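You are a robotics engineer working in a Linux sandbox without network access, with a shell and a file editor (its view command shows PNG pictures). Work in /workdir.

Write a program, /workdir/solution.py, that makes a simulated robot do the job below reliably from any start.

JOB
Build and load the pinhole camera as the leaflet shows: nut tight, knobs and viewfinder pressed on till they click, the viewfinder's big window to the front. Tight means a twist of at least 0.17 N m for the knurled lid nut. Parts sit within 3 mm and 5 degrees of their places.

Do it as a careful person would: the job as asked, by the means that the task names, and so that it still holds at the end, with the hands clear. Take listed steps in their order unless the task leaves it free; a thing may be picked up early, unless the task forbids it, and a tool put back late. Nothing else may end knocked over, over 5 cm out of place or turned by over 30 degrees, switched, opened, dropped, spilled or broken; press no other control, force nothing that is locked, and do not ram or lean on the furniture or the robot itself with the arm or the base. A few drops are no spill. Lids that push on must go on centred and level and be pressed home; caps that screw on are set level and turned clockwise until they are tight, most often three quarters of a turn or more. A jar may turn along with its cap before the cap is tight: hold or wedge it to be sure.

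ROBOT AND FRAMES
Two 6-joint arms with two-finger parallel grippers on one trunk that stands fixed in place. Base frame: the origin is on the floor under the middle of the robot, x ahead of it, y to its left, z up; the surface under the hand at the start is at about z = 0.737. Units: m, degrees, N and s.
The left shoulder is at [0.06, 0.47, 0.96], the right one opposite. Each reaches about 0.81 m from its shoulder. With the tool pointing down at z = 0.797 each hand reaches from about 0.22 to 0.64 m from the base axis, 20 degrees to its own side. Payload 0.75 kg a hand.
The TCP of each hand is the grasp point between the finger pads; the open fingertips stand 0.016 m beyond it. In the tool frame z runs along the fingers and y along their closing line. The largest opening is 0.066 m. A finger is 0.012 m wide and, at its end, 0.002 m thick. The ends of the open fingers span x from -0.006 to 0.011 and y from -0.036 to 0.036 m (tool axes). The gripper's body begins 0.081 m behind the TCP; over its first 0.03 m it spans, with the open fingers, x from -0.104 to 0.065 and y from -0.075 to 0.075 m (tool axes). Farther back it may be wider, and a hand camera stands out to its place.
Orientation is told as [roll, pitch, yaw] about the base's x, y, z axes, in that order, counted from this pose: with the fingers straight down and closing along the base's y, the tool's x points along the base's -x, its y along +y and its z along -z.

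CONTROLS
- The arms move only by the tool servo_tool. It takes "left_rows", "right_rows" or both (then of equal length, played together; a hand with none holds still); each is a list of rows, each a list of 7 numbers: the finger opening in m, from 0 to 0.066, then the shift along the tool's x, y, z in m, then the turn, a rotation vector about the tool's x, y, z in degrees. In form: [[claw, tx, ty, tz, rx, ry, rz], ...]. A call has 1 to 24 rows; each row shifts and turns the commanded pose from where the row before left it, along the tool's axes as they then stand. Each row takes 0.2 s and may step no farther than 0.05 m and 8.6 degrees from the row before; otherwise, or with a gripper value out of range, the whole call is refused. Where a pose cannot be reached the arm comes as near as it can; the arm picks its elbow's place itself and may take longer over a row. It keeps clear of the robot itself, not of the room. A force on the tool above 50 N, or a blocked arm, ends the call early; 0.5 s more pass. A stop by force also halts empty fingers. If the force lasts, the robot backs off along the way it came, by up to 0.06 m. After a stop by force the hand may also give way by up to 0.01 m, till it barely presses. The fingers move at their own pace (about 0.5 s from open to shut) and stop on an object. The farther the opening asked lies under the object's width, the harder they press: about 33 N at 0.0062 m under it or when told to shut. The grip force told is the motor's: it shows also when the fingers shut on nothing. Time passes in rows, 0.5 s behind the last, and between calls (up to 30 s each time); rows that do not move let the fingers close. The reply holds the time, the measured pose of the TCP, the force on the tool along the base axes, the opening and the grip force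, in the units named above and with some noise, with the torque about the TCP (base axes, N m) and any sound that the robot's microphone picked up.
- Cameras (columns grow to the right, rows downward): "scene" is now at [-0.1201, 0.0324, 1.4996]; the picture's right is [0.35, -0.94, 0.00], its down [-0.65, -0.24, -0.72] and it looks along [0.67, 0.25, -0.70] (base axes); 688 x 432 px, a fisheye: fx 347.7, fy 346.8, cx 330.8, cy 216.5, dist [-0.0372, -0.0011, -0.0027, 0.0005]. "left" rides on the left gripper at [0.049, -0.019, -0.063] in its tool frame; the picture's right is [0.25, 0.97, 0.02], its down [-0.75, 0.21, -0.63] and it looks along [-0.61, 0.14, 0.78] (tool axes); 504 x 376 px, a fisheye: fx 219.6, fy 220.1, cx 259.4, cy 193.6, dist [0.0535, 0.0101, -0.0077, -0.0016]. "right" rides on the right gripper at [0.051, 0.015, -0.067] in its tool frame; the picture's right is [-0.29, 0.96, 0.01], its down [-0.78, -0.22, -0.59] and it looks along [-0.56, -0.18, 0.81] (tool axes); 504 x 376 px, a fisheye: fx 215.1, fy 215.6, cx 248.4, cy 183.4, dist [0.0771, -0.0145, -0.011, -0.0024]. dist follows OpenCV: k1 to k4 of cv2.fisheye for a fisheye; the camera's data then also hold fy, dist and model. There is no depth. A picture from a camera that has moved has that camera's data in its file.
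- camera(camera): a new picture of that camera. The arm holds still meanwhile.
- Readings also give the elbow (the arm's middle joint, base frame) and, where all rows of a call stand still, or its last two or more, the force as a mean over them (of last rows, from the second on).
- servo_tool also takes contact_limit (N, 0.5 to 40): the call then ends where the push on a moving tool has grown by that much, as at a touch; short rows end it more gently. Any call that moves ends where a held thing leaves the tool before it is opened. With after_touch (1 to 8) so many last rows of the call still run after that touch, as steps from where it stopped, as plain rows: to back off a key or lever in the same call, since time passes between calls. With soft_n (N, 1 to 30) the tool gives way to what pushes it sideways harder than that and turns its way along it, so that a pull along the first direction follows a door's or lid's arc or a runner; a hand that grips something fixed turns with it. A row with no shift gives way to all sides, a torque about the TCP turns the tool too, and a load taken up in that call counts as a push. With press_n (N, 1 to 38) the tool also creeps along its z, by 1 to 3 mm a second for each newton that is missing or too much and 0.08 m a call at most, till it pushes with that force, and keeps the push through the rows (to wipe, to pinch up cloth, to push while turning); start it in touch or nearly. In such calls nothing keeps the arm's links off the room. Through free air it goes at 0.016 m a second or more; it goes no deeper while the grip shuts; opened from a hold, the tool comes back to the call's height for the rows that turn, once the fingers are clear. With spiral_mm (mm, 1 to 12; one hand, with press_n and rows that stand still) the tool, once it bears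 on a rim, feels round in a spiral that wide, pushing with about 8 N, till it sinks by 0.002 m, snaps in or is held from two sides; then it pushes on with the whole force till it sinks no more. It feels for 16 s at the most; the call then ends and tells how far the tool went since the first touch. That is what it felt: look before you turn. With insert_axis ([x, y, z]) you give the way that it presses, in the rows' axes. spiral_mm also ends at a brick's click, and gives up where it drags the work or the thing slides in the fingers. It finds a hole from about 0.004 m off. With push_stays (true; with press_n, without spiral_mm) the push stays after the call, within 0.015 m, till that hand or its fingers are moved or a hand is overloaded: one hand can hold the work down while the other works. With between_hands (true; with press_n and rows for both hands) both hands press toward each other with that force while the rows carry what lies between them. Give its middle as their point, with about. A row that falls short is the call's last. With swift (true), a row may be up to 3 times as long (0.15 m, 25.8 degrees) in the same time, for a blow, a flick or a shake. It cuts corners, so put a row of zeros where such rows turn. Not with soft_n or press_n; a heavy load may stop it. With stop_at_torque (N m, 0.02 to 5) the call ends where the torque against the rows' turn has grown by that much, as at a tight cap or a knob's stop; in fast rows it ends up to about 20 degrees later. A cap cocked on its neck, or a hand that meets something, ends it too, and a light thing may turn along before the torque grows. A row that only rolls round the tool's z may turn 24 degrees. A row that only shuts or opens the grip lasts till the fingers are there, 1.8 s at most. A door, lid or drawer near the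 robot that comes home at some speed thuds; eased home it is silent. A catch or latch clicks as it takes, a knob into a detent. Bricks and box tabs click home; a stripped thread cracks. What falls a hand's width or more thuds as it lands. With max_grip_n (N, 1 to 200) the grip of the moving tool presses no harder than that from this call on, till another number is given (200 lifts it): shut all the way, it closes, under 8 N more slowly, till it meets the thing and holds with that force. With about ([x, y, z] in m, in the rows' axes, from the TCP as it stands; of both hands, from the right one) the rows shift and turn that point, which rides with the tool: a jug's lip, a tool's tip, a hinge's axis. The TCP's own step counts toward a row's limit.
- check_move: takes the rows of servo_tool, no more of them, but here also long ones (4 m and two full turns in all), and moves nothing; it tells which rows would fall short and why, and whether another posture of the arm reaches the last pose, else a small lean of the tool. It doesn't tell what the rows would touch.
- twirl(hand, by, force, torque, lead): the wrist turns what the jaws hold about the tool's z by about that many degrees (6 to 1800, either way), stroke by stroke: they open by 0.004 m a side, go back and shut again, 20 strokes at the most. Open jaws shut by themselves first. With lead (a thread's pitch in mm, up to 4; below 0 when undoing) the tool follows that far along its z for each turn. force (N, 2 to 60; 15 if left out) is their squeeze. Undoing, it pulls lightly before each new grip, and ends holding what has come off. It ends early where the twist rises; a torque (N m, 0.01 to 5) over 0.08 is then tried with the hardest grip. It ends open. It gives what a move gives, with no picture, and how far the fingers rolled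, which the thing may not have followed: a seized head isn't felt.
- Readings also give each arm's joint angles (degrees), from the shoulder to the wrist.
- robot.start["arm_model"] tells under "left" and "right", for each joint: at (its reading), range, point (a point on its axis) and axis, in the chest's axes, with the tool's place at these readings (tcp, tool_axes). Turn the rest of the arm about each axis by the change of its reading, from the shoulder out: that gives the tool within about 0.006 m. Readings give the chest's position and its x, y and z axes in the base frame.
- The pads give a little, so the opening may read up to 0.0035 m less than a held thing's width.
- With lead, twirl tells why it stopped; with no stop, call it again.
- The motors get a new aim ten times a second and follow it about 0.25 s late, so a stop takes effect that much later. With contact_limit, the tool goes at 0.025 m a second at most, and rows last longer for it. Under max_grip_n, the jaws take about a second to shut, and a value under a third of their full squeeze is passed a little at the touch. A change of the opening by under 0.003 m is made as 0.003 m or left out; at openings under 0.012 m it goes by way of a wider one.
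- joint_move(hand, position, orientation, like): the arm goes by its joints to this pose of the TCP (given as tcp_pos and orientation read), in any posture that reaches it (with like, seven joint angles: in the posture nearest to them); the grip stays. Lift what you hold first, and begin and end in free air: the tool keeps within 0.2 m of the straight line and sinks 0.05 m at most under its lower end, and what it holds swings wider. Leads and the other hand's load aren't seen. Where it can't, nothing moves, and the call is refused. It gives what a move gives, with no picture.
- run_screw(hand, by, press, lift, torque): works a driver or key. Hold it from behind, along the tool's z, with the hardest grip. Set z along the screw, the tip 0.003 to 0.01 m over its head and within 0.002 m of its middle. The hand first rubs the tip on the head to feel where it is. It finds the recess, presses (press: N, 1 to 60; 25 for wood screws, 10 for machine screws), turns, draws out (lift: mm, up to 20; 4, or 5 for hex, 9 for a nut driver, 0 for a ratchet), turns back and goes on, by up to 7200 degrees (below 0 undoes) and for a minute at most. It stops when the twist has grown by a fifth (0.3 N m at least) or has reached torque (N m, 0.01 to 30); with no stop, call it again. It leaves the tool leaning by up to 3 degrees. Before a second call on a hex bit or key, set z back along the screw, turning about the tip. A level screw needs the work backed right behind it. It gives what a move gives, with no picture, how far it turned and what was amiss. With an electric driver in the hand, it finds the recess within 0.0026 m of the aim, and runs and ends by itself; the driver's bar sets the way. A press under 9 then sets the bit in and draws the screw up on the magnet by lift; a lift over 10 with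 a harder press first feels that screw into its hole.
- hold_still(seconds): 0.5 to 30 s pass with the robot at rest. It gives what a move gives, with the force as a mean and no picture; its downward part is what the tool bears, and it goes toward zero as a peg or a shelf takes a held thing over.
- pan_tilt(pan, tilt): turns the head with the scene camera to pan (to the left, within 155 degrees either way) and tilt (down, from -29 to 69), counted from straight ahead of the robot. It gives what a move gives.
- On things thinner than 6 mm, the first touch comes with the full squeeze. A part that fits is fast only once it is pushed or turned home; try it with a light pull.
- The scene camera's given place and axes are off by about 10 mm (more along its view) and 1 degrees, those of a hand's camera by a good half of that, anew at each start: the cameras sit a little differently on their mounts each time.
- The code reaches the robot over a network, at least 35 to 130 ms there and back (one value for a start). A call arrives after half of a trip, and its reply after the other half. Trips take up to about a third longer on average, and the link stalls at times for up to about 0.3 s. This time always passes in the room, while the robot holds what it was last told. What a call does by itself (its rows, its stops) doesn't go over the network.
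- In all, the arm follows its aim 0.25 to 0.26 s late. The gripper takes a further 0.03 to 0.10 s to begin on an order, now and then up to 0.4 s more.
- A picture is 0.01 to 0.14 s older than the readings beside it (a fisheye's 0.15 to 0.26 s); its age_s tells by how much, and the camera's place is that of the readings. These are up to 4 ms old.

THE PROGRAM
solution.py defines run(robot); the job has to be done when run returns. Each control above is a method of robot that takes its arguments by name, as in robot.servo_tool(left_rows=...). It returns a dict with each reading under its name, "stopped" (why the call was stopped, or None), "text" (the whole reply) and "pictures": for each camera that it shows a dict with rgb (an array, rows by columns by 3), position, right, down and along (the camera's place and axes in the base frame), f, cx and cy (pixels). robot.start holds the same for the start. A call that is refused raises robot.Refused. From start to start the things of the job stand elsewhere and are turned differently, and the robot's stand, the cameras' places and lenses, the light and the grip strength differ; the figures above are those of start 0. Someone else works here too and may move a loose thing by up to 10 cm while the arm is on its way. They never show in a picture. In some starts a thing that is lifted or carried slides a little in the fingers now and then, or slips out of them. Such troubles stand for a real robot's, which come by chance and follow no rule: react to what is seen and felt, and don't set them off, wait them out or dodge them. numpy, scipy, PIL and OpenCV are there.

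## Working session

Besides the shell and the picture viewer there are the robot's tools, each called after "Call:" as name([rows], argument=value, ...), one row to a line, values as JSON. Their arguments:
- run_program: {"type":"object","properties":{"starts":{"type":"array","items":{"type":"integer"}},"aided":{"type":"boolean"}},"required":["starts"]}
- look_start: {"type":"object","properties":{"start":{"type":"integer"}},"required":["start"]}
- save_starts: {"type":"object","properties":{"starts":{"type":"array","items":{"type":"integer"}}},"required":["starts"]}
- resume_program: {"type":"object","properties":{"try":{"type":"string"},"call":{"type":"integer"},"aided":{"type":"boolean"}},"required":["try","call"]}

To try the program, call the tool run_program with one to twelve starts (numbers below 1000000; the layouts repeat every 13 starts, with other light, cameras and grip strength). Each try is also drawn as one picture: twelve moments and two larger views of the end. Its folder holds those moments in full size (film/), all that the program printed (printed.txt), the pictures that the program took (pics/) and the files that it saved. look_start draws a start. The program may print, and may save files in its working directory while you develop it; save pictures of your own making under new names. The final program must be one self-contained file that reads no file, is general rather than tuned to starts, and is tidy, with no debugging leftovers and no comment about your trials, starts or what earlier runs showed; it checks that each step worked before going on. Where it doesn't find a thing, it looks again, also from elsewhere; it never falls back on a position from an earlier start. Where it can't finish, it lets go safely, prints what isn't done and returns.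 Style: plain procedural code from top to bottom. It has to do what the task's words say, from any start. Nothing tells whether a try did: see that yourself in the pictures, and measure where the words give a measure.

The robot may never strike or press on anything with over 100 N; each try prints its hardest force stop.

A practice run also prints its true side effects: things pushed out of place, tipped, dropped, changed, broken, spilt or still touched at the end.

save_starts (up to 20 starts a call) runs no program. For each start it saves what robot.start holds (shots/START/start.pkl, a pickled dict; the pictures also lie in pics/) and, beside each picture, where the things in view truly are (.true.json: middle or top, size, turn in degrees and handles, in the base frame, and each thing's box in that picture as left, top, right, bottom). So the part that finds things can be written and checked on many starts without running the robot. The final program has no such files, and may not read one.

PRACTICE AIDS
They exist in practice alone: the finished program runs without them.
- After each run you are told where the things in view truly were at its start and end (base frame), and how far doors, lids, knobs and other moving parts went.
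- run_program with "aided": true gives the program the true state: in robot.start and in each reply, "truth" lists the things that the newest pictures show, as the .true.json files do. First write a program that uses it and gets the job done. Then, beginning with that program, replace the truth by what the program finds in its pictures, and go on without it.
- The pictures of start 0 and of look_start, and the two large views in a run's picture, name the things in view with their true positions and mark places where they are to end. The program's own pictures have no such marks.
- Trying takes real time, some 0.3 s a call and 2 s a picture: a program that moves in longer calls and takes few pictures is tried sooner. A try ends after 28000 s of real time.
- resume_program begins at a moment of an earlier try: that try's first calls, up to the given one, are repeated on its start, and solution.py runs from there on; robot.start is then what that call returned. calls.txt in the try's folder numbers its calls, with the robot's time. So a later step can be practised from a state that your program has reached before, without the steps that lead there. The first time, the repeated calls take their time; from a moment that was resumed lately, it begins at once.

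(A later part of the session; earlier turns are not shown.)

```bash
cd /workdir && cat src/a_geom.py src/b_shapes.py src/c_vision.py
```

```text
import cv2
import numpy as np
from scipy import ndimage
from scipy.optimize import least_squares, linear_sum_assignment
from scipy.spatial.transform import Rotation

MM = 0.001
DEG = np.pi / 180
X, Y, Z = np.eye(3)
HANDS = ("left", "right")
OTHER = {"left": "right", "right": "left"}


# ---------------------------------------------------------------- poses (4 x 4 matrices)

def unit(v):
    v = np.asarray(v, float)
    return v / np.maximum(np.linalg.norm(v, axis=-1, keepdims=True), 1e-12)


def length(v):
    return float(np.linalg.norm(v))


def shift(x, y=None, z=None):
    pose = np.eye(4)
    pose[:3, 3] = x if y is None else (x, y, z)
    return pose


def turn(vector):
    pose = np.eye(4)
    pose[:3, :3] = cv2.Rodrigues(np.array(vector, float))[0]
    return pose


def frame(x_axis, y_axis, z_axis, origin):
    pose = np.eye(4)
    pose[:3] = np.column_stack([x_axis, y_axis, z_axis, origin])
    return pose


def inv(pose):
    back = np.eye(4)
    back[:3, :3] = pose[:3, :3].T
    back[:3, 3] = -pose[:3, :3].T @ pose[:3, 3]
    return back


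def apply(pose, points):
    return np.asarray(points) @ pose[:3, :3].T + pose[:3, 3]


def moved(pose, step):
    """The pose shifted by step[:3] and turned about its own origin by step[3:], in outer axes."""
    new = turn(step[3:]) @ pose
    new[:3, 3] = pose[:3, 3] + step[:3]
    return new


def gap(pose, goal):
    """The step that takes pose to goal."""
    spin = Rotation.from_matrix(goal[:3, :3] @ pose[:3, :3].T).as_rotvec()
    return np.concatenate([goal[:3, 3] - pose[:3, 3], spin])


def angle_between(a, b):
    return float(np.arccos(np.clip(unit(a) @ unit(b), -1, 1)))


def heading(v):
    return float(np.arctan2(v[1], v[0]))


def wrap(angle):
    return (angle + np.pi) % (2 * np.pi) - np.pi


# ---------------------------------------------------------------- the kit's shapes, in mm at nominal size

PAINTS = {                      # colour relative to the table top
    "table": (1.0, 1.0, 1.0), "wood": (0.47, 0.28, 0.2), "hollow": (0.12, 0.07, 0.05),
    "brass": (0.95, 0.72, 0.2), "pale": (1.0, 0.82, 0.65), "steel": (0.3, 0.3, 0.33),
    "black": (0.15, 0.15, 0.17),
}
COLOURS = np.array(list(PAINTS.values()))
EDGE_NOISE = 0.35               # pixels
TOP = 71.0                      # the body's rim


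def box(x0, x1, y0, y1, z0, z1, paint):
    return [(False, (x0, y0, z0), (x1, y1, z1), paint)]


def rod(x, y, radius, z0, z1, paint):
    return [(True, (x - radius, y - radius, z0), (x + radius, y + radius, z1), paint)]


def mirrored(solids):
    return solids + [(r, (-hi[0], *lo[1:]), (-lo[0], *hi[1:]), paint) for r, lo, hi, paint in solids]


SOLIDS = {
    "body": box(-75, 75, -28, 28, 0, TOP, "wood")
    + box(-33, 33, -23, -7.5, 70, TOP + 0.02, "hollow") + box(-33, 33, 2.1, 23, 70, TOP + 0.02, "hollow")
    + rod(0, -2.7, 3.5, TOP, 90, "brass")
    + mirrored(box(42.8, 69.7, -7.7, 19.3, 70, TOP + 0.02, "hollow") + box(32, 42.3, 15, 23, 70, TOP + 0.02, "hollow")
               + box(42, 43, 15, 19.3, 70, TOP + 0.02, "hollow") + box(32, 35.7, 7.3, 11.3, 70, TOP + 0.02, "hollow")
               + rod(57, -18, 2.5, TOP, 75, "brass")
               + box(15.4, 19.2, -23, -17, 70, TOP + 0.04, "steel") + box(12.5, 16, -20, -17, 70, TOP + 0.04, "steel")
               + box(13.8, 17.8, -36, -28, 14, 61, "pale") + box(10.5, 14, -36, -32.5, 14, 61, "pale")),
}


def make_shape(solids, scale):
    """Solids in metres, with points along all their edges."""
    solids = [(r, np.array(lo) * scale * MM, np.array(hi) * scale * MM, list(PAINTS).index(p)) for r, lo, hi, p in solids]
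    low, high = np.min([s[1] for s in solids], 0), np.max([s[2] for s in solids], 0)
    spacing = float(np.clip(length(high - low) / 80, 0.8 * MM, 2 * MM))
    points, ways = [], []
    for is_round, lo, hi, _ in solids:
        if is_round:
            radius = (hi[0] - lo[0]) / 2
            a = np.linspace(0, 2 * np.pi, max(12, int(2 * np.pi * radius / spacing)), endpoint=False)
            out = np.column_stack([np.cos(a), np.sin(a), 0 * a])
            for z in (lo[2], hi[2]):
                points.append(np.append((lo[:2] + hi[:2]) / 2, z) + radius * out)
                ways.append(np.cross(Z, out))
            continue
        for axis in range(3):
            count = int(np.ceil((hi[axis] - lo[axis]) / spacing))
            for first in (lo, hi):
                for second in (lo, hi):
                    p = np.zeros((count, 3))
                    p[:, axis] = lo[axis] + (np.arange(count) + 0.5) / count * (hi[axis] - lo[axis])
                    p[:, axis - 1], p[:, axis - 2] = first[axis - 1], second[axis - 2]
                    points.append(p)
                    ways.append(np.tile(np.eye(3)[axis], (count, 1)))
    return {"solids": solids, "low": low, "high": high, "middle": (low + high) / 2, "radius": length(high - low) / 2 + MM,
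            "spacing": spacing, "edge_points": np.vstack(points), "edge_ways": np.vstack(ways)}


# ---------------------------------------------------------------- cameras and ray casting

def project(view, points):
    """Pixels of points in a fisheye view."""
    p = apply(inv(view["pose"]), points)
    off = np.hypot(p[..., 0], p[..., 1]) + 1e-12
    angle = np.arctan2(off, p[..., 2])
    bent = angle * np.polyval([*view["dist"][::-1], 1], np.minimum(angle, 1.4) ** 2) / off
    return np.stack([view["cx"] + view["f"] * bent * p[..., 0], view["cy"] + view["fy"] * bent * p[..., 1]], -1)


def rays(view, pixels):
    """Directions in which the pixels of a view look."""
    pixels = np.asarray(pixels, float)
    x = (pixels[..., 0] - view["cx"]) / view["f"]
    y = (pixels[..., 1] - view["cy"]) / view["fy"]
    bent = np.hypot(x, y) + 1e-12
    table = np.linspace(0, 1.4, 300)
    angle = np.interp(bent, table * np.polyval([*view["dist"][::-1], 1], table ** 2), table)
    side = np.sin(angle) / bent
    return np.stack([x * side, y * side, np.cos(angle)], -1) @ view["pose"][:3, :3].T


def on_level(view, pixels, height):
    """Where the pixels' rays meet a level plane."""
    eye, way = view["pose"][:3, 3], rays(view, pixels)
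    return eye + way * ((height - eye[2]) / np.minimum(way[..., 2:], -1e-3))


def sample(image, pixels):
    pixels = np.asarray(pixels, np.float32)
    flat = pixels.ndim == 2
    values = cv2.remap(image, pixels[None] if flat else pixels, None, cv2.INTER_LINEAR, borderMode=cv2.BORDER_CONSTANT)
    return values[0] if flat else values


def cast(shape, eye, ways):
    """Distance and paint of the first solid of a shape that each ray meets (inf and -1 for none)."""
    depth = np.full(len(ways), np.inf)
    paint = np.full(len(ways), -1)
    wx, wy, wz = np.where(np.abs(ways) < 1e-9, 1e-9, ways).T
    for is_round, low, high, colour in shape["solids"]:
        a, b = (low[2] - eye[2]) / wz, (high[2] - eye[2]) / wz
        near, far = np.minimum(a, b), np.maximum(a, b)
        if is_round:
            ex, ey = eye[:2] - (low[:2] + high[:2]) / 2
            flat = wx * wx + wy * wy
            middle = -(ex * wx + ey * wy) / flat
            square = middle ** 2 - (ex * ex + ey * ey - (high[0] - low[0]) ** 2 / 4) / flat
            half = np.where(square > 0, np.sqrt(np.abs(square)), -1.0)
            near, far = np.maximum(near, middle - half), np.minimum(far, middle + half)
        else:
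            for axis, w in enumerate((wx, wy)):
                a, b = (low[axis] - eye[axis]) / w, (high[axis] - eye[axis]) / w
                near, far = np.maximum(near, np.minimum(a, b)), np.minimum(far, np.maximum(a, b))
        hit = (near < far) & (near > 0) & (near < depth)
        depth[hit], paint[hit] = near[hit], colour
    return depth, paint


def cast_all(view, placed, pixels):
    """Distance, paint and number of the nearest of several (shape, pose) pairs at each pixel."""
    eye, ways = view["pose"][:3, 3], rays(view, pixels)
    depth = np.full(len(ways), np.inf)
    paint = np.zeros(len(ways), int)
    owner = np.full(len(ways), -1)
    for number, (shape, pose) in enumerate(placed):
        middle = apply(pose, shape["middle"]) - eye
        close = np.flatnonzero(middle @ middle - (ways @ middle) ** 2 < shape["radius"] ** 2)
        if len(close):
            d, p = cast(shape, apply(inv(pose), eye), ways[close] @ pose[:3, :3])
            nearer = d < depth[close]
            depth[close[nearer]], paint[close[nearer]], owner[close[nearer]] = d[nearer], p[nearer], number
    return depth, paint, owner


# ---------------------------------------------------------------- fitting a shape to the edges in a picture

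def outline(view, shape, pose, others):
    """The edge points of a shape that should show in a view: points, picture normals, colour steps."""
    eye = apply(inv(pose), view["pose"][:3, 3])
    points, along = [shape["edge_points"]], [shape["edge_ways"]]
    for is_round, low, high, _ in shape["solids"]:
        centre, radius = (low[:2] + high[:2]) / 2, (high[0] - low[0]) / 2
        away = length(eye[:2] - centre)
        heights = np.arange(low[2] + shape["spacing"] / 2, high[2], shape["spacing"])
        if is_round and away > radius and len(heights):
            for sign in (-1, 1):
                a = heading(eye[:2] - centre) + sign * np.arccos(radius / away)
                points.append(np.append(centre + radius * np.array([np.cos(a), np.sin(a)]), 0) + heights[:, None] * Z)
                along.append(np.tile(Z, (len(heights), 1)))
    points, along = np.vstack(points), np.vstack(along)
    pixels = project(view, apply(pose, points))
    normals = unit(project(view, apply(pose, points + 1e-4 * along)) - pixels)[:, ::-1] * (1, -1)
    free = sample(view["free"], pixels) > 0.99
    points, pixels, normals = points[free], pixels[free], normals[free]
    n = len(points)
    probes = np.vstack([pixels + k * normals for k in (-0.02, 0.02, -1.3, 1.3)])
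    depth, paint, owner = (a.reshape(4, n) for a in cast_all(view, [(shape, pose), *others], probes))
    own = np.abs(depth[:2].min(0) - np.linalg.norm(points - eye, axis=1)) < 0.7 * MM
    step = COLOURS[paint[1]] - COLOURS[paint[0]]
    shows = own & (np.linalg.norm(step, axis=1) > 0.12) & (paint[0] == paint[2]) & (paint[1] == paint[3])
    return points[shows], normals[shows], step[shows]


def edge_peaks(view, pixels, normals, steps, reach):
    """Along each normal, the places (in pixels) and strengths of colour steps like the expected one."""
    offsets = np.arange(-reach - 1.5, reach + 1.75, 0.5)
    path = pixels[:, None] + offsets[:, None] * normals[:, None]
    sideways = 0.7 * (normals[:, ::-1] * (1, -1))[:, None]
    colour = (sample(view["image"], path + sideways) + sample(view["image"], path - sideways)) / 2
    slope = colour[:, 4:] + colour[:, 3:-1] - colour[:, 1:-3] - colour[:, :-4]
    size = np.linalg.norm(steps, axis=1)[:, None]
    match = np.einsum("nkc,nc->nk", slope, steps) / size
    alike = np.clip(match / (np.linalg.norm(slope, axis=2) + 1e-6), 0, 1)[:, 1:-1]
    before, here, after = match[:, :-2], match[:, 1:-1], match[:, 2:]
    peak = (here > before) & (here >= after) & (sample(view["free"], path)[:, 3:-3] > 0.99)
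    place = offsets[3:-3] + np.clip(0.25 * (after - before) / np.maximum(2 * here - before - after, 1e-9), -0.25, 0.25)
    strength = np.clip((here - 0.04) / (0.6 * size), 0, 1) * alike ** 2 * peak
    best = np.argsort(-strength, axis=1)[:, :4]
    return np.take_along_axis(place, best, 1), np.take_along_axis(strength, best, 1)


def fit_edges(view, shape, pose, freedom, others=(), reaches=(8, 4, 2), centre=None):
    """Fit a shape's pose to a view. The columns of freedom are the steps (one sigma each) it may take from centre.

    Gives the pose, the share of the outline that was found, and the information matrix of the fit."""
    centre = pose if centre is None else centre
    amount = np.linalg.lstsq(freedom, gap(centre, pose), rcond=None)[0]
    found = {"pose": pose, "share": 0.0, "count": 0, "information": np.zeros((6, 6))}
    for reach in reaches:
        points, normals, steps = outline(view, shape, pose, others)
        if len(points) < 12:
            return {**found, "share": 0.0}
        world = apply(pose, points)
        pixels = project(view, world)
        place, strength = edge_peaks(view, pixels, normals, steps, reach)
        pull = np.column_stack([np.sum((project(view, world + 1e-5 * e) - pixels) * normals, 1) / 1e-5 for e in (X, Y, Z)])
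        full = np.hstack([pull, np.cross(world - pose[:3, 3], pull)])
        slopes = full @ freedom
        worth = min(1.0, 150 / len(points)) / EDGE_NOISE ** 2
        change = np.zeros(len(amount))
        for width in reach * np.array([0.8, 0.6, 0.45, 0.35, 0.3, 0.3]):
            miss = place - (slopes @ change)[:, None]
            vote = strength * np.exp(-0.5 * (miss / width) ** 2)
            total = vote.sum(1)
            target = (vote * place).sum(1) / (total + 1e-9)
            weight = total / (total + 0.3) * worth / max(1.0, width) ** 2
            normal_matrix = slopes.T @ (slopes * weight[:, None]) + np.eye(len(amount))
            change = np.linalg.solve(normal_matrix, slopes.T @ (weight * target) - amount)
        amount = amount + change
        pose = moved(centre, freedom @ amount)
        miss = place - (slopes @ change)[:, None]
        hit = (np.minimum(2.5 * strength, 1) * np.exp(-0.5 * (miss / 0.8) ** 2)).max(1)
        found = {"pose": pose, "share": float(hit.mean()), "count": len(points),
                 "information": full.T @ (full * weight[:, None])}
    return found
```

```bash
cd /workdir && cat src/d_arm.py src/e_look.py
```

```text
# ---------------------------------------------------------------- the arms' kinematics

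SIDE = {"left": -1, "right": 1}
SHOULDER = {"left": np.array([0.06, 0.47, 0.96]), "right": np.array([0.06, -0.47, 0.96])}
UPPER_ARM = np.array([0.05955, 0, 0.3])
FOREARM = 0.3
WRIST = 0.1997
LOWEST = np.array([-100, -60, 27, -168, 12, -168]) * DEG
HIGHEST = np.array([100, 66, 150, 168, 120, 168]) * DEG
SAG = np.array([0, 1.5, 0.3, 0, 0, 0]) * DEG              # how far a joint rests from its aim, at half a metre's reach
PLAY = np.array([0.17, 1.1, 0.4, 0.17, 0.17, 0.15]) * DEG   # how far its aim must lead before it moves
STIFFNESS = np.array([120, 132, 250, 60, 60, 20.0])         # N m per radian


def arm_frames(hand, q):
    """Pose of each joint and of the tool, and the joints' axes."""
    s = SIDE[hand]
    steps = ((SHOULDER[hand], s * Z, q[0]), (0 * X, Y, q[1]), (UPPER_ARM, Y, q[2] - np.pi / 2),
             (FOREARM * X, s * X, q[3]), (0 * X, Y, q[4]), (0 * X, s * X, q[5]), (WRIST * X, Y, np.pi / 2))
    pose, poses, axes = np.eye(4), [], []
    for link, axis, angle in steps:
        joint = turn(axis * angle)
        joint[:3, 3] = link
        pose = pose @ joint
        poses.append(pose)
        axes.append(pose[:3, :3] @ axis)
    return poses, np.array(axes[:6])


def arm_pose(hand, q):
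    return arm_frames(hand, q)[0][-1]


def arm_jacobian(hand, q, point=(0, 0, 0)):
    """Motion of a point of the tool (given in tool axes) and the tool's turn, per joint."""
    poses, axes = arm_frames(hand, q)
    levers = apply(poses[-1], point) - np.array([p[:3, 3] for p in poses[:6]])
    return np.vstack([np.cross(axes, levers).T, axes.T])


def arm_angles(hand, pose):
    """Joint angles for a tool pose, or None beyond the arm's length."""
    wrist = pose[:3, 3] - WRIST * pose[:3, 2] - SHOULDER[hand]
    far, upper = length(wrist), length(UPPER_ARM)
    if not 0.1 < far < upper + FOREARM:
        return None
    from_up = np.arccos(wrist[2] / far)
    shoulder = from_up - np.arccos((upper ** 2 + far ** 2 - FOREARM ** 2) / (2 * upper * far)) - np.arctan2(*UPPER_ARM[::2])
    forearm = from_up + np.arccos((FOREARM ** 2 + far ** 2 - upper ** 2) / (2 * FOREARM * far))
    m = (turn(Z * heading(wrist)) @ turn(Y * (forearm - np.pi / 2))).T @ pose @ turn(-Y * np.pi / 2)
    s = SIDE[hand]
    return np.array([s * heading(wrist), shoulder, forearm - shoulder, s * np.arctan2(m[1, 0], -m[2, 0]),
                     np.arccos(np.clip(m[0, 0], -1, 1)), s * np.arctan2(m[0, 1], m[0, 2])])


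def angles_for(job, hand, pose, slack=0.0):
    """The joint readings that put the real tool at a pose, or None. slack widens the joints' ranges."""
    q = arm_angles(hand, pose)
    if q is None:
        return None
    q = wrap(q - job[hand]["offsets"])
    return q if np.all(q > LOWEST - slack) and np.all(q < HIGHEST + slack) else None


def tool_pose(job, hand, q=None):
    """Where the tool really is, by the calibrated arm."""
    return arm_pose(hand, (job[hand]["q"] if q is None else q) + job[hand]["offsets"])


# ---------------------------------------------------------------- moving soft joints with friction

def read_pose(reading, hand):
    pose = shift(reading[hand + "_tcp_pos"])
    pose[:3, :3] = Rotation.from_euler("xyz", reading[hand + "_orientation"], degrees=True).as_matrix() * (-1, 1, -1)
    return pose


def take_reading(job, reading):
    """Keep a reply's joint angles (refined by the finer TCP reading), openings, motor torques and sounds."""
    job["reading"] = reading
    for hand in HANDS:
        arm = job[hand]
        q = np.delete(reading[hand + "_joint angles"], 2) * DEG
        weights = 1 / np.repeat([0.05 * MM, 0.03 * DEG], 3)
        slopes = arm_jacobian(hand, q) * weights[:, None]
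        miss = gap(arm_pose(hand, q), read_pose(reading, hand)) * weights
        arm["q"] = q + np.linalg.solve(slopes.T @ slopes + np.eye(6) / (0.05 * DEG) ** 2, slopes.T @ miss)
        arm["width"] = reading[hand + "_grip_width"]
        arm["torques"] = arm_jacobian(hand, arm["q"], -WRIST * Z)[:3].T @ reading[hand + "_force"]
    job["clicks"] += reading["text"].count("click")
    return reading


def load_share(hand, q):
    """Sag and friction of the shoulder grow with the arm's reach."""
    share = np.ones(6)
    share[1] = length(apply(arm_pose(hand, q), -0.13 * Z)[:2] - SHOULDER[hand][:2]) / 0.5
    return share


def guess_aim(job, hand):
    """After the robot has set its own aim, work out from the motor torques where that lies."""
    arm = job[hand]
    lead = arm["lead"] * load_share(hand, arm["q"])
    lead[1:3] -= (arm["torques"][1:3] - (0.8, 0)) / STIFFNESS[1:3]
    arm["aim_q"] = arm["q"] + lead
    arm["aim"] = arm_pose(hand, arm["aim_q"])


def send(job, hand, aims, pace=0.04, **options):
    """Lead the arm's aim through joint angles. Gives False if the call was cut short."""
    arm = job[hand]
    steps = []
    aim, last = arm["aim"], arm["aim_q"]
    for goal in aims:
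        pieces = [arm_pose(hand, q) for q in np.linspace(last, goal, 7)]
        speed = 6 * np.abs([gap(a, b) for a, b in zip(pieces, pieces[1:])])
        count = max(np.linalg.norm(speed[:, :3], axis=1).max() / pace, np.linalg.norm(speed[:, 3:], axis=1).max() / (8 * DEG))
        for q in np.linspace(last, goal, int(count) + 2)[1:]:
            row = gap(np.eye(4), inv(aim) @ arm_pose(hand, q)) * (count > 0)
            row = np.concatenate([row[:3].round(4), (row[3:] / DEG).round(2)])
            aim = aim @ shift(row[:3]) @ turn(row[3:] * DEG)
            steps.append(([float(arm["claw"]), *row.tolist()], aim, q))
        last = goal
    for first in range(0, len(steps), 24):
        chunk = steps[first:first + 24]
        reply = take_reading(job, job["robot"].servo_tool(**{hand + "_rows": [s[0] for s in chunk]}, **options))
        _, arm["aim"], arm["aim_q"] = chunk[-1]
        if reply["stopped"] or "out of reach" in reply["text"]:
            guess_aim(job, hand)
            return False
    return True


def drive(job, hand, path, pace=0.04, joints=None, learn=True):
    """Take the joints themselves through a path, leading their aims by sag and friction, and learn these."""
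    arm = job[hand]
    before = last = arm["q"]
    aims, way = [], arm["way"]
    joints = np.ones(6, bool) if joints is None else joints
    for q in path:
        way = np.where(joints & (np.abs(q - last) > 1e-4), np.sign(q - last), way)
        lead = (arm["lead"] + way * arm["play"]) * load_share(hand, q)
        if len(path) > 1 and not aims:
            aims.append(np.where(joints, last + lead, arm["aim_q"]))
        aims.append(np.where(joints, q + lead, arm["aim_q"]))
        last = q
    if not send(job, hand, aims, pace):
        return False
    if learn:
        miss = (last - arm["q"]) / load_share(hand, last)
        stuck = joints & (way * (arm["q"] - before) < 0.02 * DEG)
        miss = np.clip(miss, -0.8 * DEG, 0.8 * DEG) * joints + stuck * way * 0.02 * DEG
        turned_round = joints & (way != arm["way"])
        widening = np.clip(arm["play"] + 0.15 * miss * way * turned_round, 0.6 * PLAY, 1.6 * PLAY) - arm["play"]
        arm["play"] = arm["play"] + widening
        arm["lead"] = arm["lead"] + 0.8 * miss - widening * way
    arm["way"] = way
    return True


def pause(job, hand, rows=1):
    return send(job, hand, [job[hand]["aim_q"]] * rows)


def set_claw(job, hand, opening, **options):
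    job[hand]["claw"] = float(np.clip(opening, 0, OPEN))
    return send(job, hand, [job[hand]["aim_q"]] * 2, **options)


def glide(job, hand, goal, pace=0.02, learn=True):
    """Move the tool along a straight line."""
    start = tool_pose(job, hand)
    step = gap(start, goal)
    count = int(max(length(step[:3]) / 0.02, length(step[3:]) / (7 * DEG))) + 2
    path = [angles_for(job, hand, moved(start, step * k / count), 5 * DEG) for k in range(1, count + 1)]
    path = [q for q in path if q is not None]
    return bool(path) and drive(job, hand, path, pace, learn=learn)


def settle(job, hand, goal, point=(0, 0, 0), within=1 * MM, height=None, tries=8):
    """Nudge single joints till a point of the tool lies where the goal pose has it. Gives whether it does."""
    arm = job[hand]
    height = max(within, 1 * MM) if height is None else height
    for attempt in range(tries + 1):
        miss = gap(tool_pose(job, hand) @ shift(point), goal @ shift(point))
        askew = length(miss[3:]) > 0.7 * DEG + 10 * within
        if length(miss[:2]) < within and abs(miss[2]) < height and not askew:
            return True
        if attempt == tries:
            break
        slopes = arm_jacobian(hand, arm["q"] + arm["offsets"], point)
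        step = np.zeros(6)
        if askew:
            step = np.linalg.solve(slopes.T @ slopes + 1e-6 * np.eye(6), slopes.T @ miss)
        else:
            step[[0, 2]] = np.linalg.lstsq(slopes[:2, [0, 2]], miss[:2], rcond=None)[0]
            left_over = miss[2] - slopes[2] @ step
            if abs(left_over) > 0.8 * height or (left_over < -0.5 * height and arm["way"][1] > 0):
                step[:3] = np.linalg.lstsq(slopes[:3, :3], miss[:3], rcond=None)[0]
        joints = np.abs(step) * np.linalg.norm(slopes[:3], axis=0) > 0.5 * within
        joints[3:] = np.abs(step[3:]) > 0.25 * DEG
        if not drive(job, hand, [arm["q"] + np.clip(0.85 * step, -4 * DEG, 4 * DEG)], joints=joints):
            break
    return False


# ---------------------------------------------------------------- taking pictures

OPEN = 0.066
FINGER_TIP = np.array([(-1.3, 0, 15.4), (8.5, 0, 15.4), (8.5, 2.0, 15.4), (-1.3, 2.0, 15.4)]) * MM   # y from the pad outwards
FINGER_ROOT = np.array([(-28.4, 7.6, -60), (23.7, 7.6, -60), (23.7, 35.2, -60), (-28.4, 35.2, -60)]) * MM
KNUCKLE = np.array([(-30, 7, -110), (30, 36, -34)]) * MM
FINGER_EDGES = np.array([((-1.9, 0.17, 13.69), (-21.23, 5.58, -40)), ((0.2, 0, 15.45), (7.0, 0, 15.45)),
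                         ((8.73, 2.5, 14.29), (15.65, 17.57, -20))]) * MM
WORK_AREA = np.array([(0.24, -0.62), (0.86, 0.62)])


def pixel_grid(image, step=1):
    return np.dstack(np.meshgrid(np.arange(0, image.shape[1], step), np.arange(0, image.shape[0], step)))


def in_work_area(points):
    return np.all((points[..., :2] > WORK_AREA[0]) & (points[..., :2] < WORK_AREA[1]), -1)


def finger_cover(view, mount, width):
    """The pixels of a hand camera that the hand's own fingers hide."""
    ways = rays({**view, "pose": mount}, pixel_grid(view["rgb"], 2) + 0.5).astype(np.float32)
    cover = np.zeros(ways.shape[:2], bool)
    wedge = [(unit(np.cross(FINGER_ROOT[k] - FINGER_ROOT[k - 1], FINGER_TIP[k] - FINGER_ROOT[k])), FINGER_TIP[k]) for k in range(4)]
    wedge += [(Z, FINGER_TIP[0]), (-Z, FINGER_ROOT[0])]
    knuckle = [(sign * axis, corner) for sign, corner in zip((-1, 1), KNUCKLE) for axis in (X, Y, Z)]
    knuckle[-1] = (unit((1, 0, 0.62)), np.array([16, 0, -20]) * MM)
    knuckle.append((unit((-1, 0, 1.1)), np.array([16, 0, -20]) * MM))
    for side in ((1, 1, 1), (1, -1, 1)):
        eye = mount[:3, 3] * side - Y * width / 2
        for faces in (wedge, knuckle):
            near, far = np.full(cover.shape, 6 * MM), np.full(cover.shape, 1.0)
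            for normal, point in faces:
                speed = ways @ (normal * side) + 1e-9
                meets = ((point - eye) @ normal + 0.3 * MM) / speed
                near, far = np.where(speed < 0, np.maximum(near, meets), near), np.where(speed > 0, np.minimum(far, meets), far)
            cover |= near < far
    return cv2.dilate(np.kron(cover, np.ones((2, 2))).astype(np.uint8), np.ones((3, 3)))[:len(view["rgb"]), :view["rgb"].shape[1]] > 0


def make_view(job, camera, picture):
    """A picture with its camera's best known pose, in colours relative to the table, and its usable pixels."""
    view = {key: picture[key] for key in ("f", "fy", "cx", "cy", "dist", "rgb")}
    axes = Rotation.from_matrix(np.column_stack([picture["right"], picture["down"], picture["along"]])).as_matrix()
    view.update(camera=camera, told=frame(*axes.T, picture["position"]))
    rgb = view["rgb"].astype(np.float32)
    free = np.zeros(rgb.shape[:2], bool)
    free[2:-2, 2:-2] = True
    free &= np.linalg.norm(pixel_grid(rgb) - np.array(rgb.shape[1::-1]) / 2, axis=2) < rgb.shape[1] / 2 - 5
    if camera == "scene":
        view["pose"] = view["told"] @ job["scene_error"]
    else:
        arm = job[camera]
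        view.update(q=arm["q"], width=arm["width"], pose=tool_pose(job, camera) @ arm["mount"])
        if arm["fingers_seen"]:
            free &= ~finger_cover(view, arm["mount"], arm["width"])
    table = in_work_area(on_level(view, pixel_grid(rgb, 4), job["table"])) & free[::4, ::4]
    colours = rgb[::4, ::4][table if table.sum() > 300 else free[::4, ::4]]
    brightness = colours.min(1)
    white = np.median(colours[brightness >= 0.8 * np.percentile(brightness, 93)], 0)
    view.update(image=rgb / np.maximum(white, 10), free=free.astype(np.float32))
    return view


def snap(job, camera):
    if camera != "scene":
        pause(job, camera)
    return make_view(job, camera, job["robot"].camera(camera=camera)["pictures"][camera])


# ---------------------------------------------------------------- calibration

def fit_fingers(view, mount):
    """The hand camera's pose on the tool, from the outline of the open fingers. Also gives the share found."""
    counts = (40, 8, 40)
    points = np.vstack([np.linspace(a, b, n) for (a, b), n in zip(FINGER_EDGES, counts)]) + Y * view["width"] / 2
    along = np.repeat(unit(FINGER_EDGES[:, 1] - FINGER_EDGES[:, 0]), counts, axis=0)
    inside = np.tile((0, view["width"] / 2 + 6 * MM, -5 * MM), (len(points), 1))
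    points, along, inside = (np.vstack([a, a * (1, -1, 1)]) for a in (points, along, inside))
    spread = np.array([8 * MM, 8 * MM, 14 * MM, 0.4 * DEG, 0.4 * DEG, 0.4 * DEG])

    def seen_from(change):
        return {**view, "pose": mount @ moved(np.eye(4), change * spread)}

    def pixels_and_normals(change):
        trial = seen_from(change)
        pixels = project(trial, points)
        normals = unit(project(trial, points + 1e-4 * along) - pixels)[:, ::-1] * (1, -1)
        return pixels, normals * np.sign(np.sum((pixels - project(trial, inside)) * normals, 1))[:, None]

    results = []
    for guess in np.random.default_rng(0).normal(size=(80, 3)) * np.linspace(0, 1.3, 80)[:, None]:
        change = np.append(guess, np.zeros(3))
        for reach in (40, 25, 12, 6, 3):
            pixels, normals = pixels_and_normals(change)
            place, strength = edge_peaks(view, pixels, normals, np.full((len(points), 3), 1.6), reach)
            pick = np.argmax(strength * np.exp(-(place / reach) ** 2), 1)
            place, strength = (a[np.arange(len(points)), pick] for a in (place, strength))
            goal = pixels + normals * place[:, None]
            change = least_squares(lambda c: np.append(np.sum((project(seen_from(c), points) - goal) * normals, 1) * strength, c / 2),
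                                   change, loss="soft_l1", f_scale=reach / 8, max_nfev=10).x
        results.append((float(np.mean((np.abs(place) < 0.7) & (strength > 0.2))), seen_from(change)["pose"]))
        if results[-1][0] > 0.8:
            break
    return max(results, key=lambda result: result[0])


def note_body(job, view, found):
    """Keep a sighting of the body for the calibration."""
    to_camera = np.kron(np.eye(2), view["pose"][:3, :3].T)
    seen = inv(view["pose"]) @ found["pose"]
    swing = np.eye(6)
    swing[:3, 3:] = np.cross(np.eye(3), seen[:3, 3]).T
    doubt = to_camera @ np.linalg.inv(found["information"] + np.eye(6)) @ to_camera.T
    doubt += swing @ np.diag(np.repeat([0.25 * MM, 0.06 * DEG], 3) ** 2) @ swing.T
    job["sightings"].append({"hand": view["camera"], "q": view["q"], "seen": seen, "scale": job["scale"],
                             "stand": job["stand"], "weights": np.linalg.cholesky(np.linalg.inv(doubt)).T})


def calibrate(job):
    """Fit the joints' offsets, the cameras' mounts, the kit's size and the table's height to all sightings of the body."""
    stands = sorted({s["stand"] for s in job["sightings"]})
    spread = np.concatenate([np.tile([*np.array([2, 0.6, 0.6, 4, 3, 4]) * DEG, *[0.5 * MM] * 3, *[0.2 * DEG] * 3], 2), [0.06, 0.03]])
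    start = []
    for stand in stands:
        s = [s for s in job["sightings"] if s["stand"] == stand][-1]
        body = tool_pose(job, s["hand"], s["q"]) @ job[s["hand"]]["mount"] @ s["seen"]
        start += [body[0, 3], body[1, 3], heading(body[:, 0])]

    def unpack(x):
        values = x[:26] * spread
        arms = {hand: (v[:6], moved(job[hand]["finger_mount"], v[6:])) for hand, v in zip(HANDS, values[:24].reshape(2, 12))}
        bodies = {stand: shift(v[0], v[1], TABLE + values[25]) @ turn(Z * v[2]) for stand, v in zip(stands, x[26:].reshape(-1, 3))}
        return arms, 1 + values[24], bodies

    def misfit(x):
        arms, scale, bodies = unpack(x)
        out = [x[:26]]
        for s in job["sightings"]:
            offsets, mount = arms[s["hand"]]
            expected = inv(arm_pose(s["hand"], s["q"] + offsets) @ mount) @ bodies[s["stand"]]
            expected[:3, 3] *= s["scale"] / scale
            out.append(s["weights"] @ gap(expected, s["seen"]))
        return np.concatenate(out)

    best = least_squares(misfit, np.concatenate([job["calibration"], start]), loss="soft_l1", f_scale=3, x_scale="jac", max_nfev=30)
    arms, scale, bodies = unpack(best.x)
    for hand in HANDS:
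        job[hand]["offsets"], job[hand]["mount"] = arms[hand]
    job.update(calibration=best.x[:26], table=bodies[stands[-1]][2, 3])
    job["places"]["body"] = bodies[stands[-1]]
    set_scale(job, scale)
    return best.fun


def set_scale(job, scale):
    job.update(scale=scale, shapes={name: make_shape(solids, scale) for name, solids in SOLIDS.items()})


TABLE = 0.74


def new_job(robot):
    """Everything that the program knows about the robot and the kit."""
    job = {"robot": robot, "table": TABLE, "scene_error": np.eye(4), "calibration": np.zeros(26), "sightings": [],
           "stand": 0, "places": {}, "fitted": [], "clicks": 0}
    set_scale(job, 1.0)
    for hand in HANDS:
        job[hand] = {"offsets": np.zeros(6), "mount": np.eye(4), "fingers_seen": False, "claw": OPEN, "holds": None,
                     "lead": -SAG, "play": PLAY, "way": np.zeros(6)}
    take_reading(job, robot.start)
    for hand in HANDS:
        told = make_view(job, hand, robot.start["pictures"][hand])["told"]
        job[hand]["mount"] = job[hand]["finger_mount"] = inv(read_pose(robot.start, hand)) @ told
        guess_aim(job, hand)
    return job
```

```bash
cd /workdir && cat dev/base0.py dev/v.py dev/tile.py dev/crop.py dev/show.py; cat lay.py
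```

```text
import numpy as np, cv2, pickle, time
from scipy.spatial.transform import Rotation as Rot
R0=np.diag([-1.,1.,-1.])
def ori2R(o): return Rot.from_euler('xyz',o,degrees=True).as_matrix()@R0
def R2ori(R): return Rot.from_matrix(R@R0.T).as_euler('xyz',degrees=True)
LOG=[]
def rec(tag,r):
    LOG.append((tag,r)); return r
def dump(): pickle.dump(LOG,open('log.pkl','wb'))
def pose(r,h): return np.array(r[h+'_tcp_pos']),ori2R(r[h+'_orientation'])
def rows_to(p0,R_0,p1,R1,claw,step=0.04,rot=8.0):
    rv=Rot.from_matrix(R_0.T@R1).as_rotvec()
    n=int(max(1,np.ceil(np.linalg.norm(p1-p0)/step),np.ceil(np.degrees(np.linalg.norm(rv))/rot)))
    rows=[];R=R_0
    for i in range(n):
        rows.append([claw]+list(map(float,R.T@(p1-p0)/n))+list(map(float,np.degrees(rv)/n)))
        R=R@Rot.from_rotvec(rv/n).as_matrix()
    return rows
def ray(c,uv):
    K=np.array([[c['f'],0,c['cx']],[0,c['fy'],c['cy']],[0,0,1]])
    u=cv2.fisheye.undistortPoints(np.array(uv,float).reshape(-1,1,2),K,np.array(c['dist'],float)).reshape(-1,2)
    d=u[:,:1]*np.array(c['right'])+u[:,1:]*np.array(c['down'])+np.array(c['along'])
    return d/np.linalg.norm(d,axis=1,keepdims=True)
def onz(c,uv,z):
    d=ray(c,uv);p=np.array(c['position']);return p+d*((z-p[2])/d[:,2:])
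def aim(h,p,tilt,spin=0.0):
    sh=np.array([0.06,0.47 if h=='left' else -0.47])
    az=np.degrees(np.arctan2(p[1]-sh[1],p[0]-sh[0]))
    return Rot.from_euler('z',az,degrees=True).as_matrix()@Rot.from_euler('y',-tilt,degrees=True).as_matrix()@Rot.from_euler('z',spin,degrees=True).as_matrix()@R0
class A:
    def __init__(s,robot):
        s.robot=robot;s.r=rec('start',robot.start)
        s.cmd={h:pose(s.r,h) for h in('left','right')};s.claw={'left':0.066,'right':0.066}
    def go(s,h,p1,R1=None,claw=None,step=0.04,rot=8.0,quiet=False,**kw):
        p,R=s.cmd[h];p1=np.array(p1,float)
        if R1 is None:R1=R
        if claw is not None:s.claw[h]=claw
        rows=rows_to(p,R,p1,R1,s.claw[h],step,rot)
        for i in range(0,len(rows),24):
            r=s.r=rec(('go',h,p1,R1),s.robot.servo_tool(**{h+'_rows':rows[i:i+24]},**kw))
        s.cmd[h]=(p1,R1)
        pm,Rm=pose(r,h)
        if not quiet:print(h,'cmd',p1.round(4),'err',((pm-p1)*1000).round(1),np.degrees(Rot.from_matrix(Rm@R1.T).as_rotvec()).round(1),'F',r[h+'_force'],r['stopped'],r['clock'],[v for k,v in r.items() if 'reach' in k or 'sound' in k])
        return r
    def cam(s,c): return rec(('cam',c,s.r),s.robot.camera(camera=c))
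def proj(c,P):
    P=np.asarray(P,float);d=P-np.array(c['position'])
    x=d@np.array(c['right']);y=d@np.array(c['down']);z=d@np.array(c['along'])
    r=np.hypot(x,y)+1e-12;t=np.arctan2(r,z);k=c['dist'];t2=t*t
    td=t*(1+t2*(k[0]+t2*(k[1]+t2*(k[2]+t2*k[3]))))
    return np.stack([c['cx']+c['f']*td*x/r,c['cy']+c['fy']*td*y/r],-1)
def virt(c,target,half,n=600,up=(0,0,1),asp=1.0):
    p=np.array(c['position']);a=np.array(target)-p;a/=np.linalg.norm(a)
    r=np.cross(a,up);r/=np.linalg.norm(r);d=np.cross(a,r)
    u,v=np.meshgrid(np.linspace(-half,half,n),np.linspace(-half*asp,half*asp,int(n*asp)))
    uv=proj(c,np.array(target)+u[...,None]*r+v[...,None]*d).astype(np.float32)
    return cv2.remap(np.ascontiguousarray(c['rgb'][...,::-1]),uv[...,0],uv[...,1],cv2.INTER_CUBIC)
def Rx(a): c,s=np.cos(a),np.sin(a);return np.array([[1,0,0],[0,c,-s],[0,s,c]])
def Ry(a): c,s=np.cos(a),np.sin(a);return np.array([[c,0,s],[0,1,0],[-s,0,c]])
def Rz(a): c,s=np.cos(a),np.sin(a);return np.array([[c,-s,0],[s,c,0],[0,0,1]])
SG={'left':-1,'right':1}
RT=np.array([[0,0,1.],[0,1,0],[-1,0,0]])
UA=np.hypot(.3,.05955);UO=np.arctan2(.05955,.3)
def SH(h): return np.array([0.06,-0.47*SG[h],0.96])
def fk(h,q,full=False):
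    s=SG[h];A=Rz(s*q[0]);e=SH(h)+A@Ry(q[1])@[.05955,0,.3]
    B=A@Ry(q[1]+q[2]-np.pi/2);w=e+B[:,0]*.3
    C=B@Rx(s*q[3]);D=C@Ry(q[4]);E=D@Rx(s*q[5]);p=w+E[:,0]*.1997
    if full:
        ax=[s*A[:,2],A[:,1],A[:,1],s*B[:,0],C[:,1],s*D[:,0]];pt=[SH(h),SH(h),e,w,w,w]
        J=np.array([np.r_[np.cross(a,p-o),a] for a,o in zip(ax,pt)]).T
        return p,E@RT,J
    return p,E@RT
def ik(h,p,R):
    s=SG[h];w=np.array(p)-.1997*R[:,2]-SH(h);az=np.arctan2(w[1],w[0]);d=np.linalg.norm(w)
    if d>UA+.3-1e-4:return None
    a=np.arccos((UA*UA+d*d-.09)/(2*UA*d));b=np.arccos((.09+d*d-UA*UA)/(.6*d))
    el=np.arctan2(np.hypot(w[0],w[1]),w[2]);q2=el-a-UO;q3=el+b-q2
    M=(Rz(az)@Ry(q2+q3-np.pi/2)).T@R@RT.T
    q5=np.arccos(np.clip(M[0,0],-1,1));q4=np.arctan2(M[1,0],-M[2,0]);q6=np.arctan2(M[0,1],M[0,2])
    return np.array([s*az,q2,q3,s*q4,q5,s*q6])
def qread(r,h): return np.radians(np.array(r[h+'_joint angles'])[[0,1,3,4,5,6]])
def _jgo(s,h,p1,R1,claw=None,quiet=False):
    p,R=s.cmd[h];q0=ik(h,p,R);q1=ik(h,p1,R1)
    if q1 is None: print('unreach',p1);return None
    if claw is not None:s.claw[h]=claw
    n=1
    while True:
        P=[fk(h,q0+(q1-q0)*t) for t in np.linspace(0,1,n+1)]
        rows=[[s.claw[h]]+list(map(float,a[1].T@(b[0]-a[0])))+list(map(float,np.degrees(Rot.from_matrix(a[1].T@b[1]).as_rotvec()))) for a,b in zip(P,P[1:])]
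        X=np.array(rows)
        if np.linalg.norm(X[:,1:4],axis=1).max()<.04 and np.linalg.norm(X[:,4:],axis=1).max()<8.4:break
        n+=1
    for i in range(0,len(rows),24):
        r=s.r=rec(('go',h)+P[min(i+24,n)],s.robot.servo_tool(**{h+'_rows':rows[i:i+24]}))
    s.cmd[h]=P[-1]
    if not quiet:print(h,np.degrees(q1).round(0),'dq',np.degrees(qread(r,h)-q1).round(2),r['stopped'],[v for k,v in r.items() if 'reach' in k or 'sound' in k])
    return r
A.jgo=_jgo
import sys,pickle,time;sys.path.insert(0,'/workdir/dev')
exec(open('/workdir/dev/base0.py').read())
for f in ('a_geom','b_shapes','c_vision'): exec(open(f'/workdir/src/{f}.py').read())
from tile import tile
np.set_printoptions(suppress=True,linewidth=200,precision=3)
def mkview(c):
    v={k:c[k] for k in('f','fy','cx','cy','dist','rgb')}
    R=Rotation.from_matrix(np.column_stack([c['right'],c['down'],c['along']])).as_matrix()
    v['pose']=frame(*R.T,c['position'])
    im=c['rgb'].astype(np.float32);h,w=im.shape[:2]
    g=np.dstack(np.meshgrid(np.arange(w),np.arange(h)))
    P=on_level(v,g,.74);ok=(P[...,0]>.28)&(P[...,0]<.75)&(abs(P[...,1])<.55)
    px=im[ok] if ok.sum()>500 else im.reshape(-1,3);b=px.min(1);white=np.median(px[b>0.8*np.percentile(b,90)],0)
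    v['image']=im/white;v['white']=white
    fr=(np.hypot(g[...,0]-v['cx'],g[...,1]-v['cy'])<(243 if w<600 else 340)).astype(np.float32);fr[:2]=fr[-2:]=0;fr[:,:2]=fr[:,-2:]=0
    v['free']=fr
    return v
def draw(v,placed,s=3,pad=15,gam=.6,flip=True,box=None):
    im=(255*(v['rgb'][...,::-1]/255.)**gam).astype(np.uint8);U=[]
    im=cv2.resize(im,None,fx=s,fy=s,interpolation=cv2.INTER_CUBIC)
    for k,(sh,T) in enumerate(placed):
        p,n,st=outline(v,sh,T,[o for j,o in enumerate(placed) if j!=k]);u=project(v,apply(T,p));U.append(u)
        for a in u: cv2.circle(im,tuple(np.round(((a+.5)*s-.5)*16).astype(int)),10,[(0,255,0),(255,0,255),(255,255,0),(0,0,255)][k%4],-1,cv2.LINE_AA,4)
    if box is not None: a,b=np.array(box[:2])*s,np.array(box[2:])*s;im=im[a[1]:b[1],a[0]:b[0]]
    elif pad is not None and len(U[0]):
        a=np.maximum((U[0].min(0)-pad)*s,0).astype(int);b=((U[0].max(0)+pad)*s).astype(int);im=im[a[1]:b[1],a[0]:b[0]]
    return np.ascontiguousarray(im[::-1,::-1] if flip and v['rgb'].shape[1]<600 else im)
def tpose(r,h): p,R=pose(r,h);return frame(*R.T,p)
def loadrun(d):
    L=pickle.load(open(d+'/log.pkl','rb'));V=[]
    for t,r in L:
        if t[0]=='cam':
            v=mkview(r['pictures'][t[1]]);v['cam']=t[1];v['r']=t[2];v['truth']=r.get('truth');V.append(v)
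    return L,V
F6=np.diag([.02]*3+[.1]*3)
def bodypose(t,s=None):
    s=s or t['size'][0]/.15
    return shift(t['centre'][0],t['centre'][1],t['centre'][2]-.0455*s)@turn(Z*t['yaw']*DEG)@shift(0,.004*s,0)
def search(v,sh,T,n=12,sig=.012,good=.7,F=F6,others=()):
    rng=np.random.default_rng(0);best=None
    for k in range(n):
        T0=moved(T,np.r_[rng.normal(0,sig,3),0,0,0]*(k>0))
        f=fit_edges(v,sh,T0,F,others,reaches=(24,16,10,5,3,2))
        if best is None or f['share']>best['share']:best=f
        if f['share']>good:break
    return best
def qfine(r,h):
    q0=qread(r,h);pm,Rm=pose(r,h);el=np.array(r[h+'_elbow']);off=np.array(r['chest position'])-[0,0,.96];A=np.array(r['chest axes']).T
    ch=lambda p:A@(p-[0,0,.96])+[0,0,.96]+off
    def f(q):
        p,R=fk(h,q);e=SH(h)+Rz(SG[h]*q[0])@Ry(q[1])@[.05955,0,.3]
        return np.r_[(q-q0)/DEG/.03,(ch(p)-pm)/5e-5,Rot.from_matrix(A@R@Rm.T).as_rotvec()/DEG/.03,(ch(e)-el)/5e-5]
    s=least_squares(f,q0);return s.x,s.fun
def refine(build,p0,obs,sig=1.0,rounds=(3,2,2),fixed=(),F=None):
    """build(dict)->solids; obs: list of [view,pose,scale(,others)]"""
    names=[k for k in p0 if k not in fixed];p=dict(p0);F=F6 if F is None else F
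    for reach in rounds:
        H=np.eye(len(names))/sig**2;b=np.array([(p0[k]-p[k])/sig**2 for k in names]);sh_=[]
        for o in obs:
            v,T,s=o[:3];oth=o[3] if len(o)>3 else ();sh=make_shape(build(p),s);f=fit_edges(v,sh,T,F,oth,reaches=(reach,));o[1]=T=f['pose'];sh_.append(f['share'])
            P,n,st=outline(v,sh,T,oth)
            if len(P)<12:continue
            W=apply(T,P);u=project(v,W);pl,sg=edge_peaks(v,u,n,st,reach)
            vote=sg*np.exp(-.5*(pl/(.5*reach))**2);w=vote.sum(1);tg=(vote*pl).sum(1)/(w+1e-9);w=w/(w+.3)/.5**2
            lo=np.array([a[1] for a in sh['solids']]);hi=np.array([a[2] for a in sh['solids']]);rd=np.array([a[0] for a in sh['solids']])
            U=(P[:,None]-lo)/(hi-lo);ins=(np.abs(U-.5)<.5+1e-6).all(2)
            on=np.where(rd,np.abs(np.hypot(U[...,0]-.5,U[...,1]-.5)-.5)<1e-6,(np.abs(np.abs(U-.5)-.5)<1e-6).sum(2)>=2)&ins
            idx=on.argmax(1);U=U[np.arange(len(P)),idx]
            pull=np.column_stack([np.sum((project(v,W+1e-5*e)-u)*n,1)/1e-5 for e in(X,Y,Z)]);A=np.hstack([pull,np.cross(W-T[:3,3],pull)])@F
            B=[]
            for k in names:
                S=build({**p,k:p[k]+.001});l=np.array([a[1] for a in S])*s*MM;h=np.array([a[2] for a in S])*s*MM
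                B.append((((l[idx]+U*(h-l)[idx]-P)@T[:3,:3].T)*pull).sum(1)/.001)
            B=np.array(B).T;AA=np.linalg.inv(A.T@(A*w[:,None])+np.eye(A.shape[1]));BA=B.T@(A*w[:,None])
            H+=B.T@(B*w[:,None])-BA@AA@BA.T;b+=B.T@(w*tg)-BA@AA@(A.T@(w*tg))
        d=np.linalg.solve(H,b)
        for k,e in zip(names,d):p[k]+=e
    sd=np.sqrt(np.diag(np.linalg.inv(H)))
    print('share',np.mean(sh_).round(2),' '.join('%s=%.2f(%.2f)'%(k,p[k],e) for k,e in zip(names,sd)));return p
def colours(obs,solids):
    acc={}
    for o in obs:
        v,T,s=o[:3];sh=make_shape(solids,s);u=project(v,apply(T,sh['edge_points']));a=np.maximum(u.min(0).astype(int),0);b=np.minimum(u.max(0).astype(int),np.array(v['free'].shape[::-1])-1)
        if (b-a).min()<3:continue
        g=np.dstack(np.meshgrid(np.arange(a[0],b[0]),np.arange(a[1],b[1])));pt=cast_all(v,[(sh,T)],g.reshape(-1,2))[1].reshape(g.shape[:2])
        for k in np.unique(pt):
            m=ndimage.binary_erosion(pt==k)&(v['free'][a[1]:b[1],a[0]:b[0]]>0)
            if m.sum()>3:acc.setdefault(list(PAINTS)[k],[]).append(np.median(v['image'][a[1]:b[1],a[0]:b[0]][m],0))
    for k,c in acc.items():print('  ',k,np.median(c,0).round(2),np.std(c,0).round(2))
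import cv2,sys,numpy as np
def tile(ims,n=3,out='/tmp/a.png',s=1):
    ims=[cv2.resize(i,None,fx=s,fy=s,interpolation=cv2.INTER_CUBIC if s>1 else cv2.INTER_AREA) if s!=1 else i for i in ims]
    H=max(i.shape[0] for i in ims);W=max(i.shape[1] for i in ims)
    n=min(n,len(ims))
    o=np.zeros((H*((len(ims)+n-1)//n),W*n,3),np.uint8)
    for k,i in enumerate(ims):
        if i.ndim==2:i=cv2.cvtColor(i,cv2.COLOR_GRAY2BGR)
        o[k//n*H:k//n*H+i.shape[0],k%n*W:k%n*W+i.shape[1]]=i
    cv2.imwrite(out,o)
if __name__=='__main__':
    n=int(sys.argv[1]);s=float(sys.argv[2])
    ims=[]
    for f in sys.argv[3:]:
        i=cv2.imread(f);cv2.putText(i,f.split('/')[-1][:-4],(3,12),0,0.45,(0,255,0),1);ims.append(i)
    tile(ims,n,s=s)
exec(open('/workdir/dev/base0.py').read())
import sys;sys.path.insert(0,'/workdir/dev')
from tile import tile
L=pickle.load(open(sys.argv[1]+'/log.pkl','rb'))
C=[r['pictures'][t[1]] for t,r in L if t[0]=='cam']
n=int(sys.argv[2]);s=float(sys.argv[3])
ims=[]
for a in sys.argv[4:]:
    i,x0,y0,w,h=map(int,a.split(','))
    im=C[i]['rgb'][...,::-1]
    if im.shape[1]<600:im=im[::-1,::-1]
    im=(255*(im[y0:y0+h,x0:x0+w]/255.)**0.55).astype(np.uint8).copy()
    im=cv2.resize(im,None,fx=s,fy=s,interpolation=cv2.INTER_CUBIC)
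    cv2.putText(im,a,(3,14),0,0.5,(0,255,0),1);ims.append(im)
tile(ims,n)
exec(open('/workdir/dev/base0.py').read())
import sys;sys.path.insert(0,'/workdir/dev')
from tile import tile
L=pickle.load(open(sys.argv[1]+'/log.pkl','rb'))
C=[r['pictures'][t[1]] for t,r in L if t[0]=='cam']
n=int(sys.argv[2]);s=float(sys.argv[3]);idx=list(map(int,sys.argv[4:])) or range(len(C))
ims=[]
for i in idx:
    im=C[i]['rgb'][...,::-1]
    if im.shape[1]<600:im=im[::-1,::-1]
    im=(255*(im/255.)**0.65).astype(np.uint8).copy()
    cv2.putText(im,str(i),(3,14),0,0.5,(0,255,0),1);ims.append(im)
tile(ims,n,s=s)
import json,pickle,sys
ab={'pinhole camera body':'body','film roll':'film','empty spool':'spool','frame mask':'mask','pinhole plate':'plate','shutter slide':'shut','camera lid':'lid','knurled lid nut':'nut','winding knob':'knob','viewfinder':'vf','slide holder':'SH','knob holder':'KH'}
for s in map(int,sys.argv[1:]):
    T=json.load(open(f'shots/{s}/pics/000_scene.true.json'))['things']
    print(s,'L',T[0]['size'][0],'z',T[0]['foot_top_z'][0],' | '.join('%s %d,%d y%d%s'%(ab.get(t['name'],t['name']),t['centre'][0]*1000,t['centre'][1]*1000,t['yaw'],(' T%d'%t['tilt'] if t['tilt']>4 else '')) for t in T))
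```

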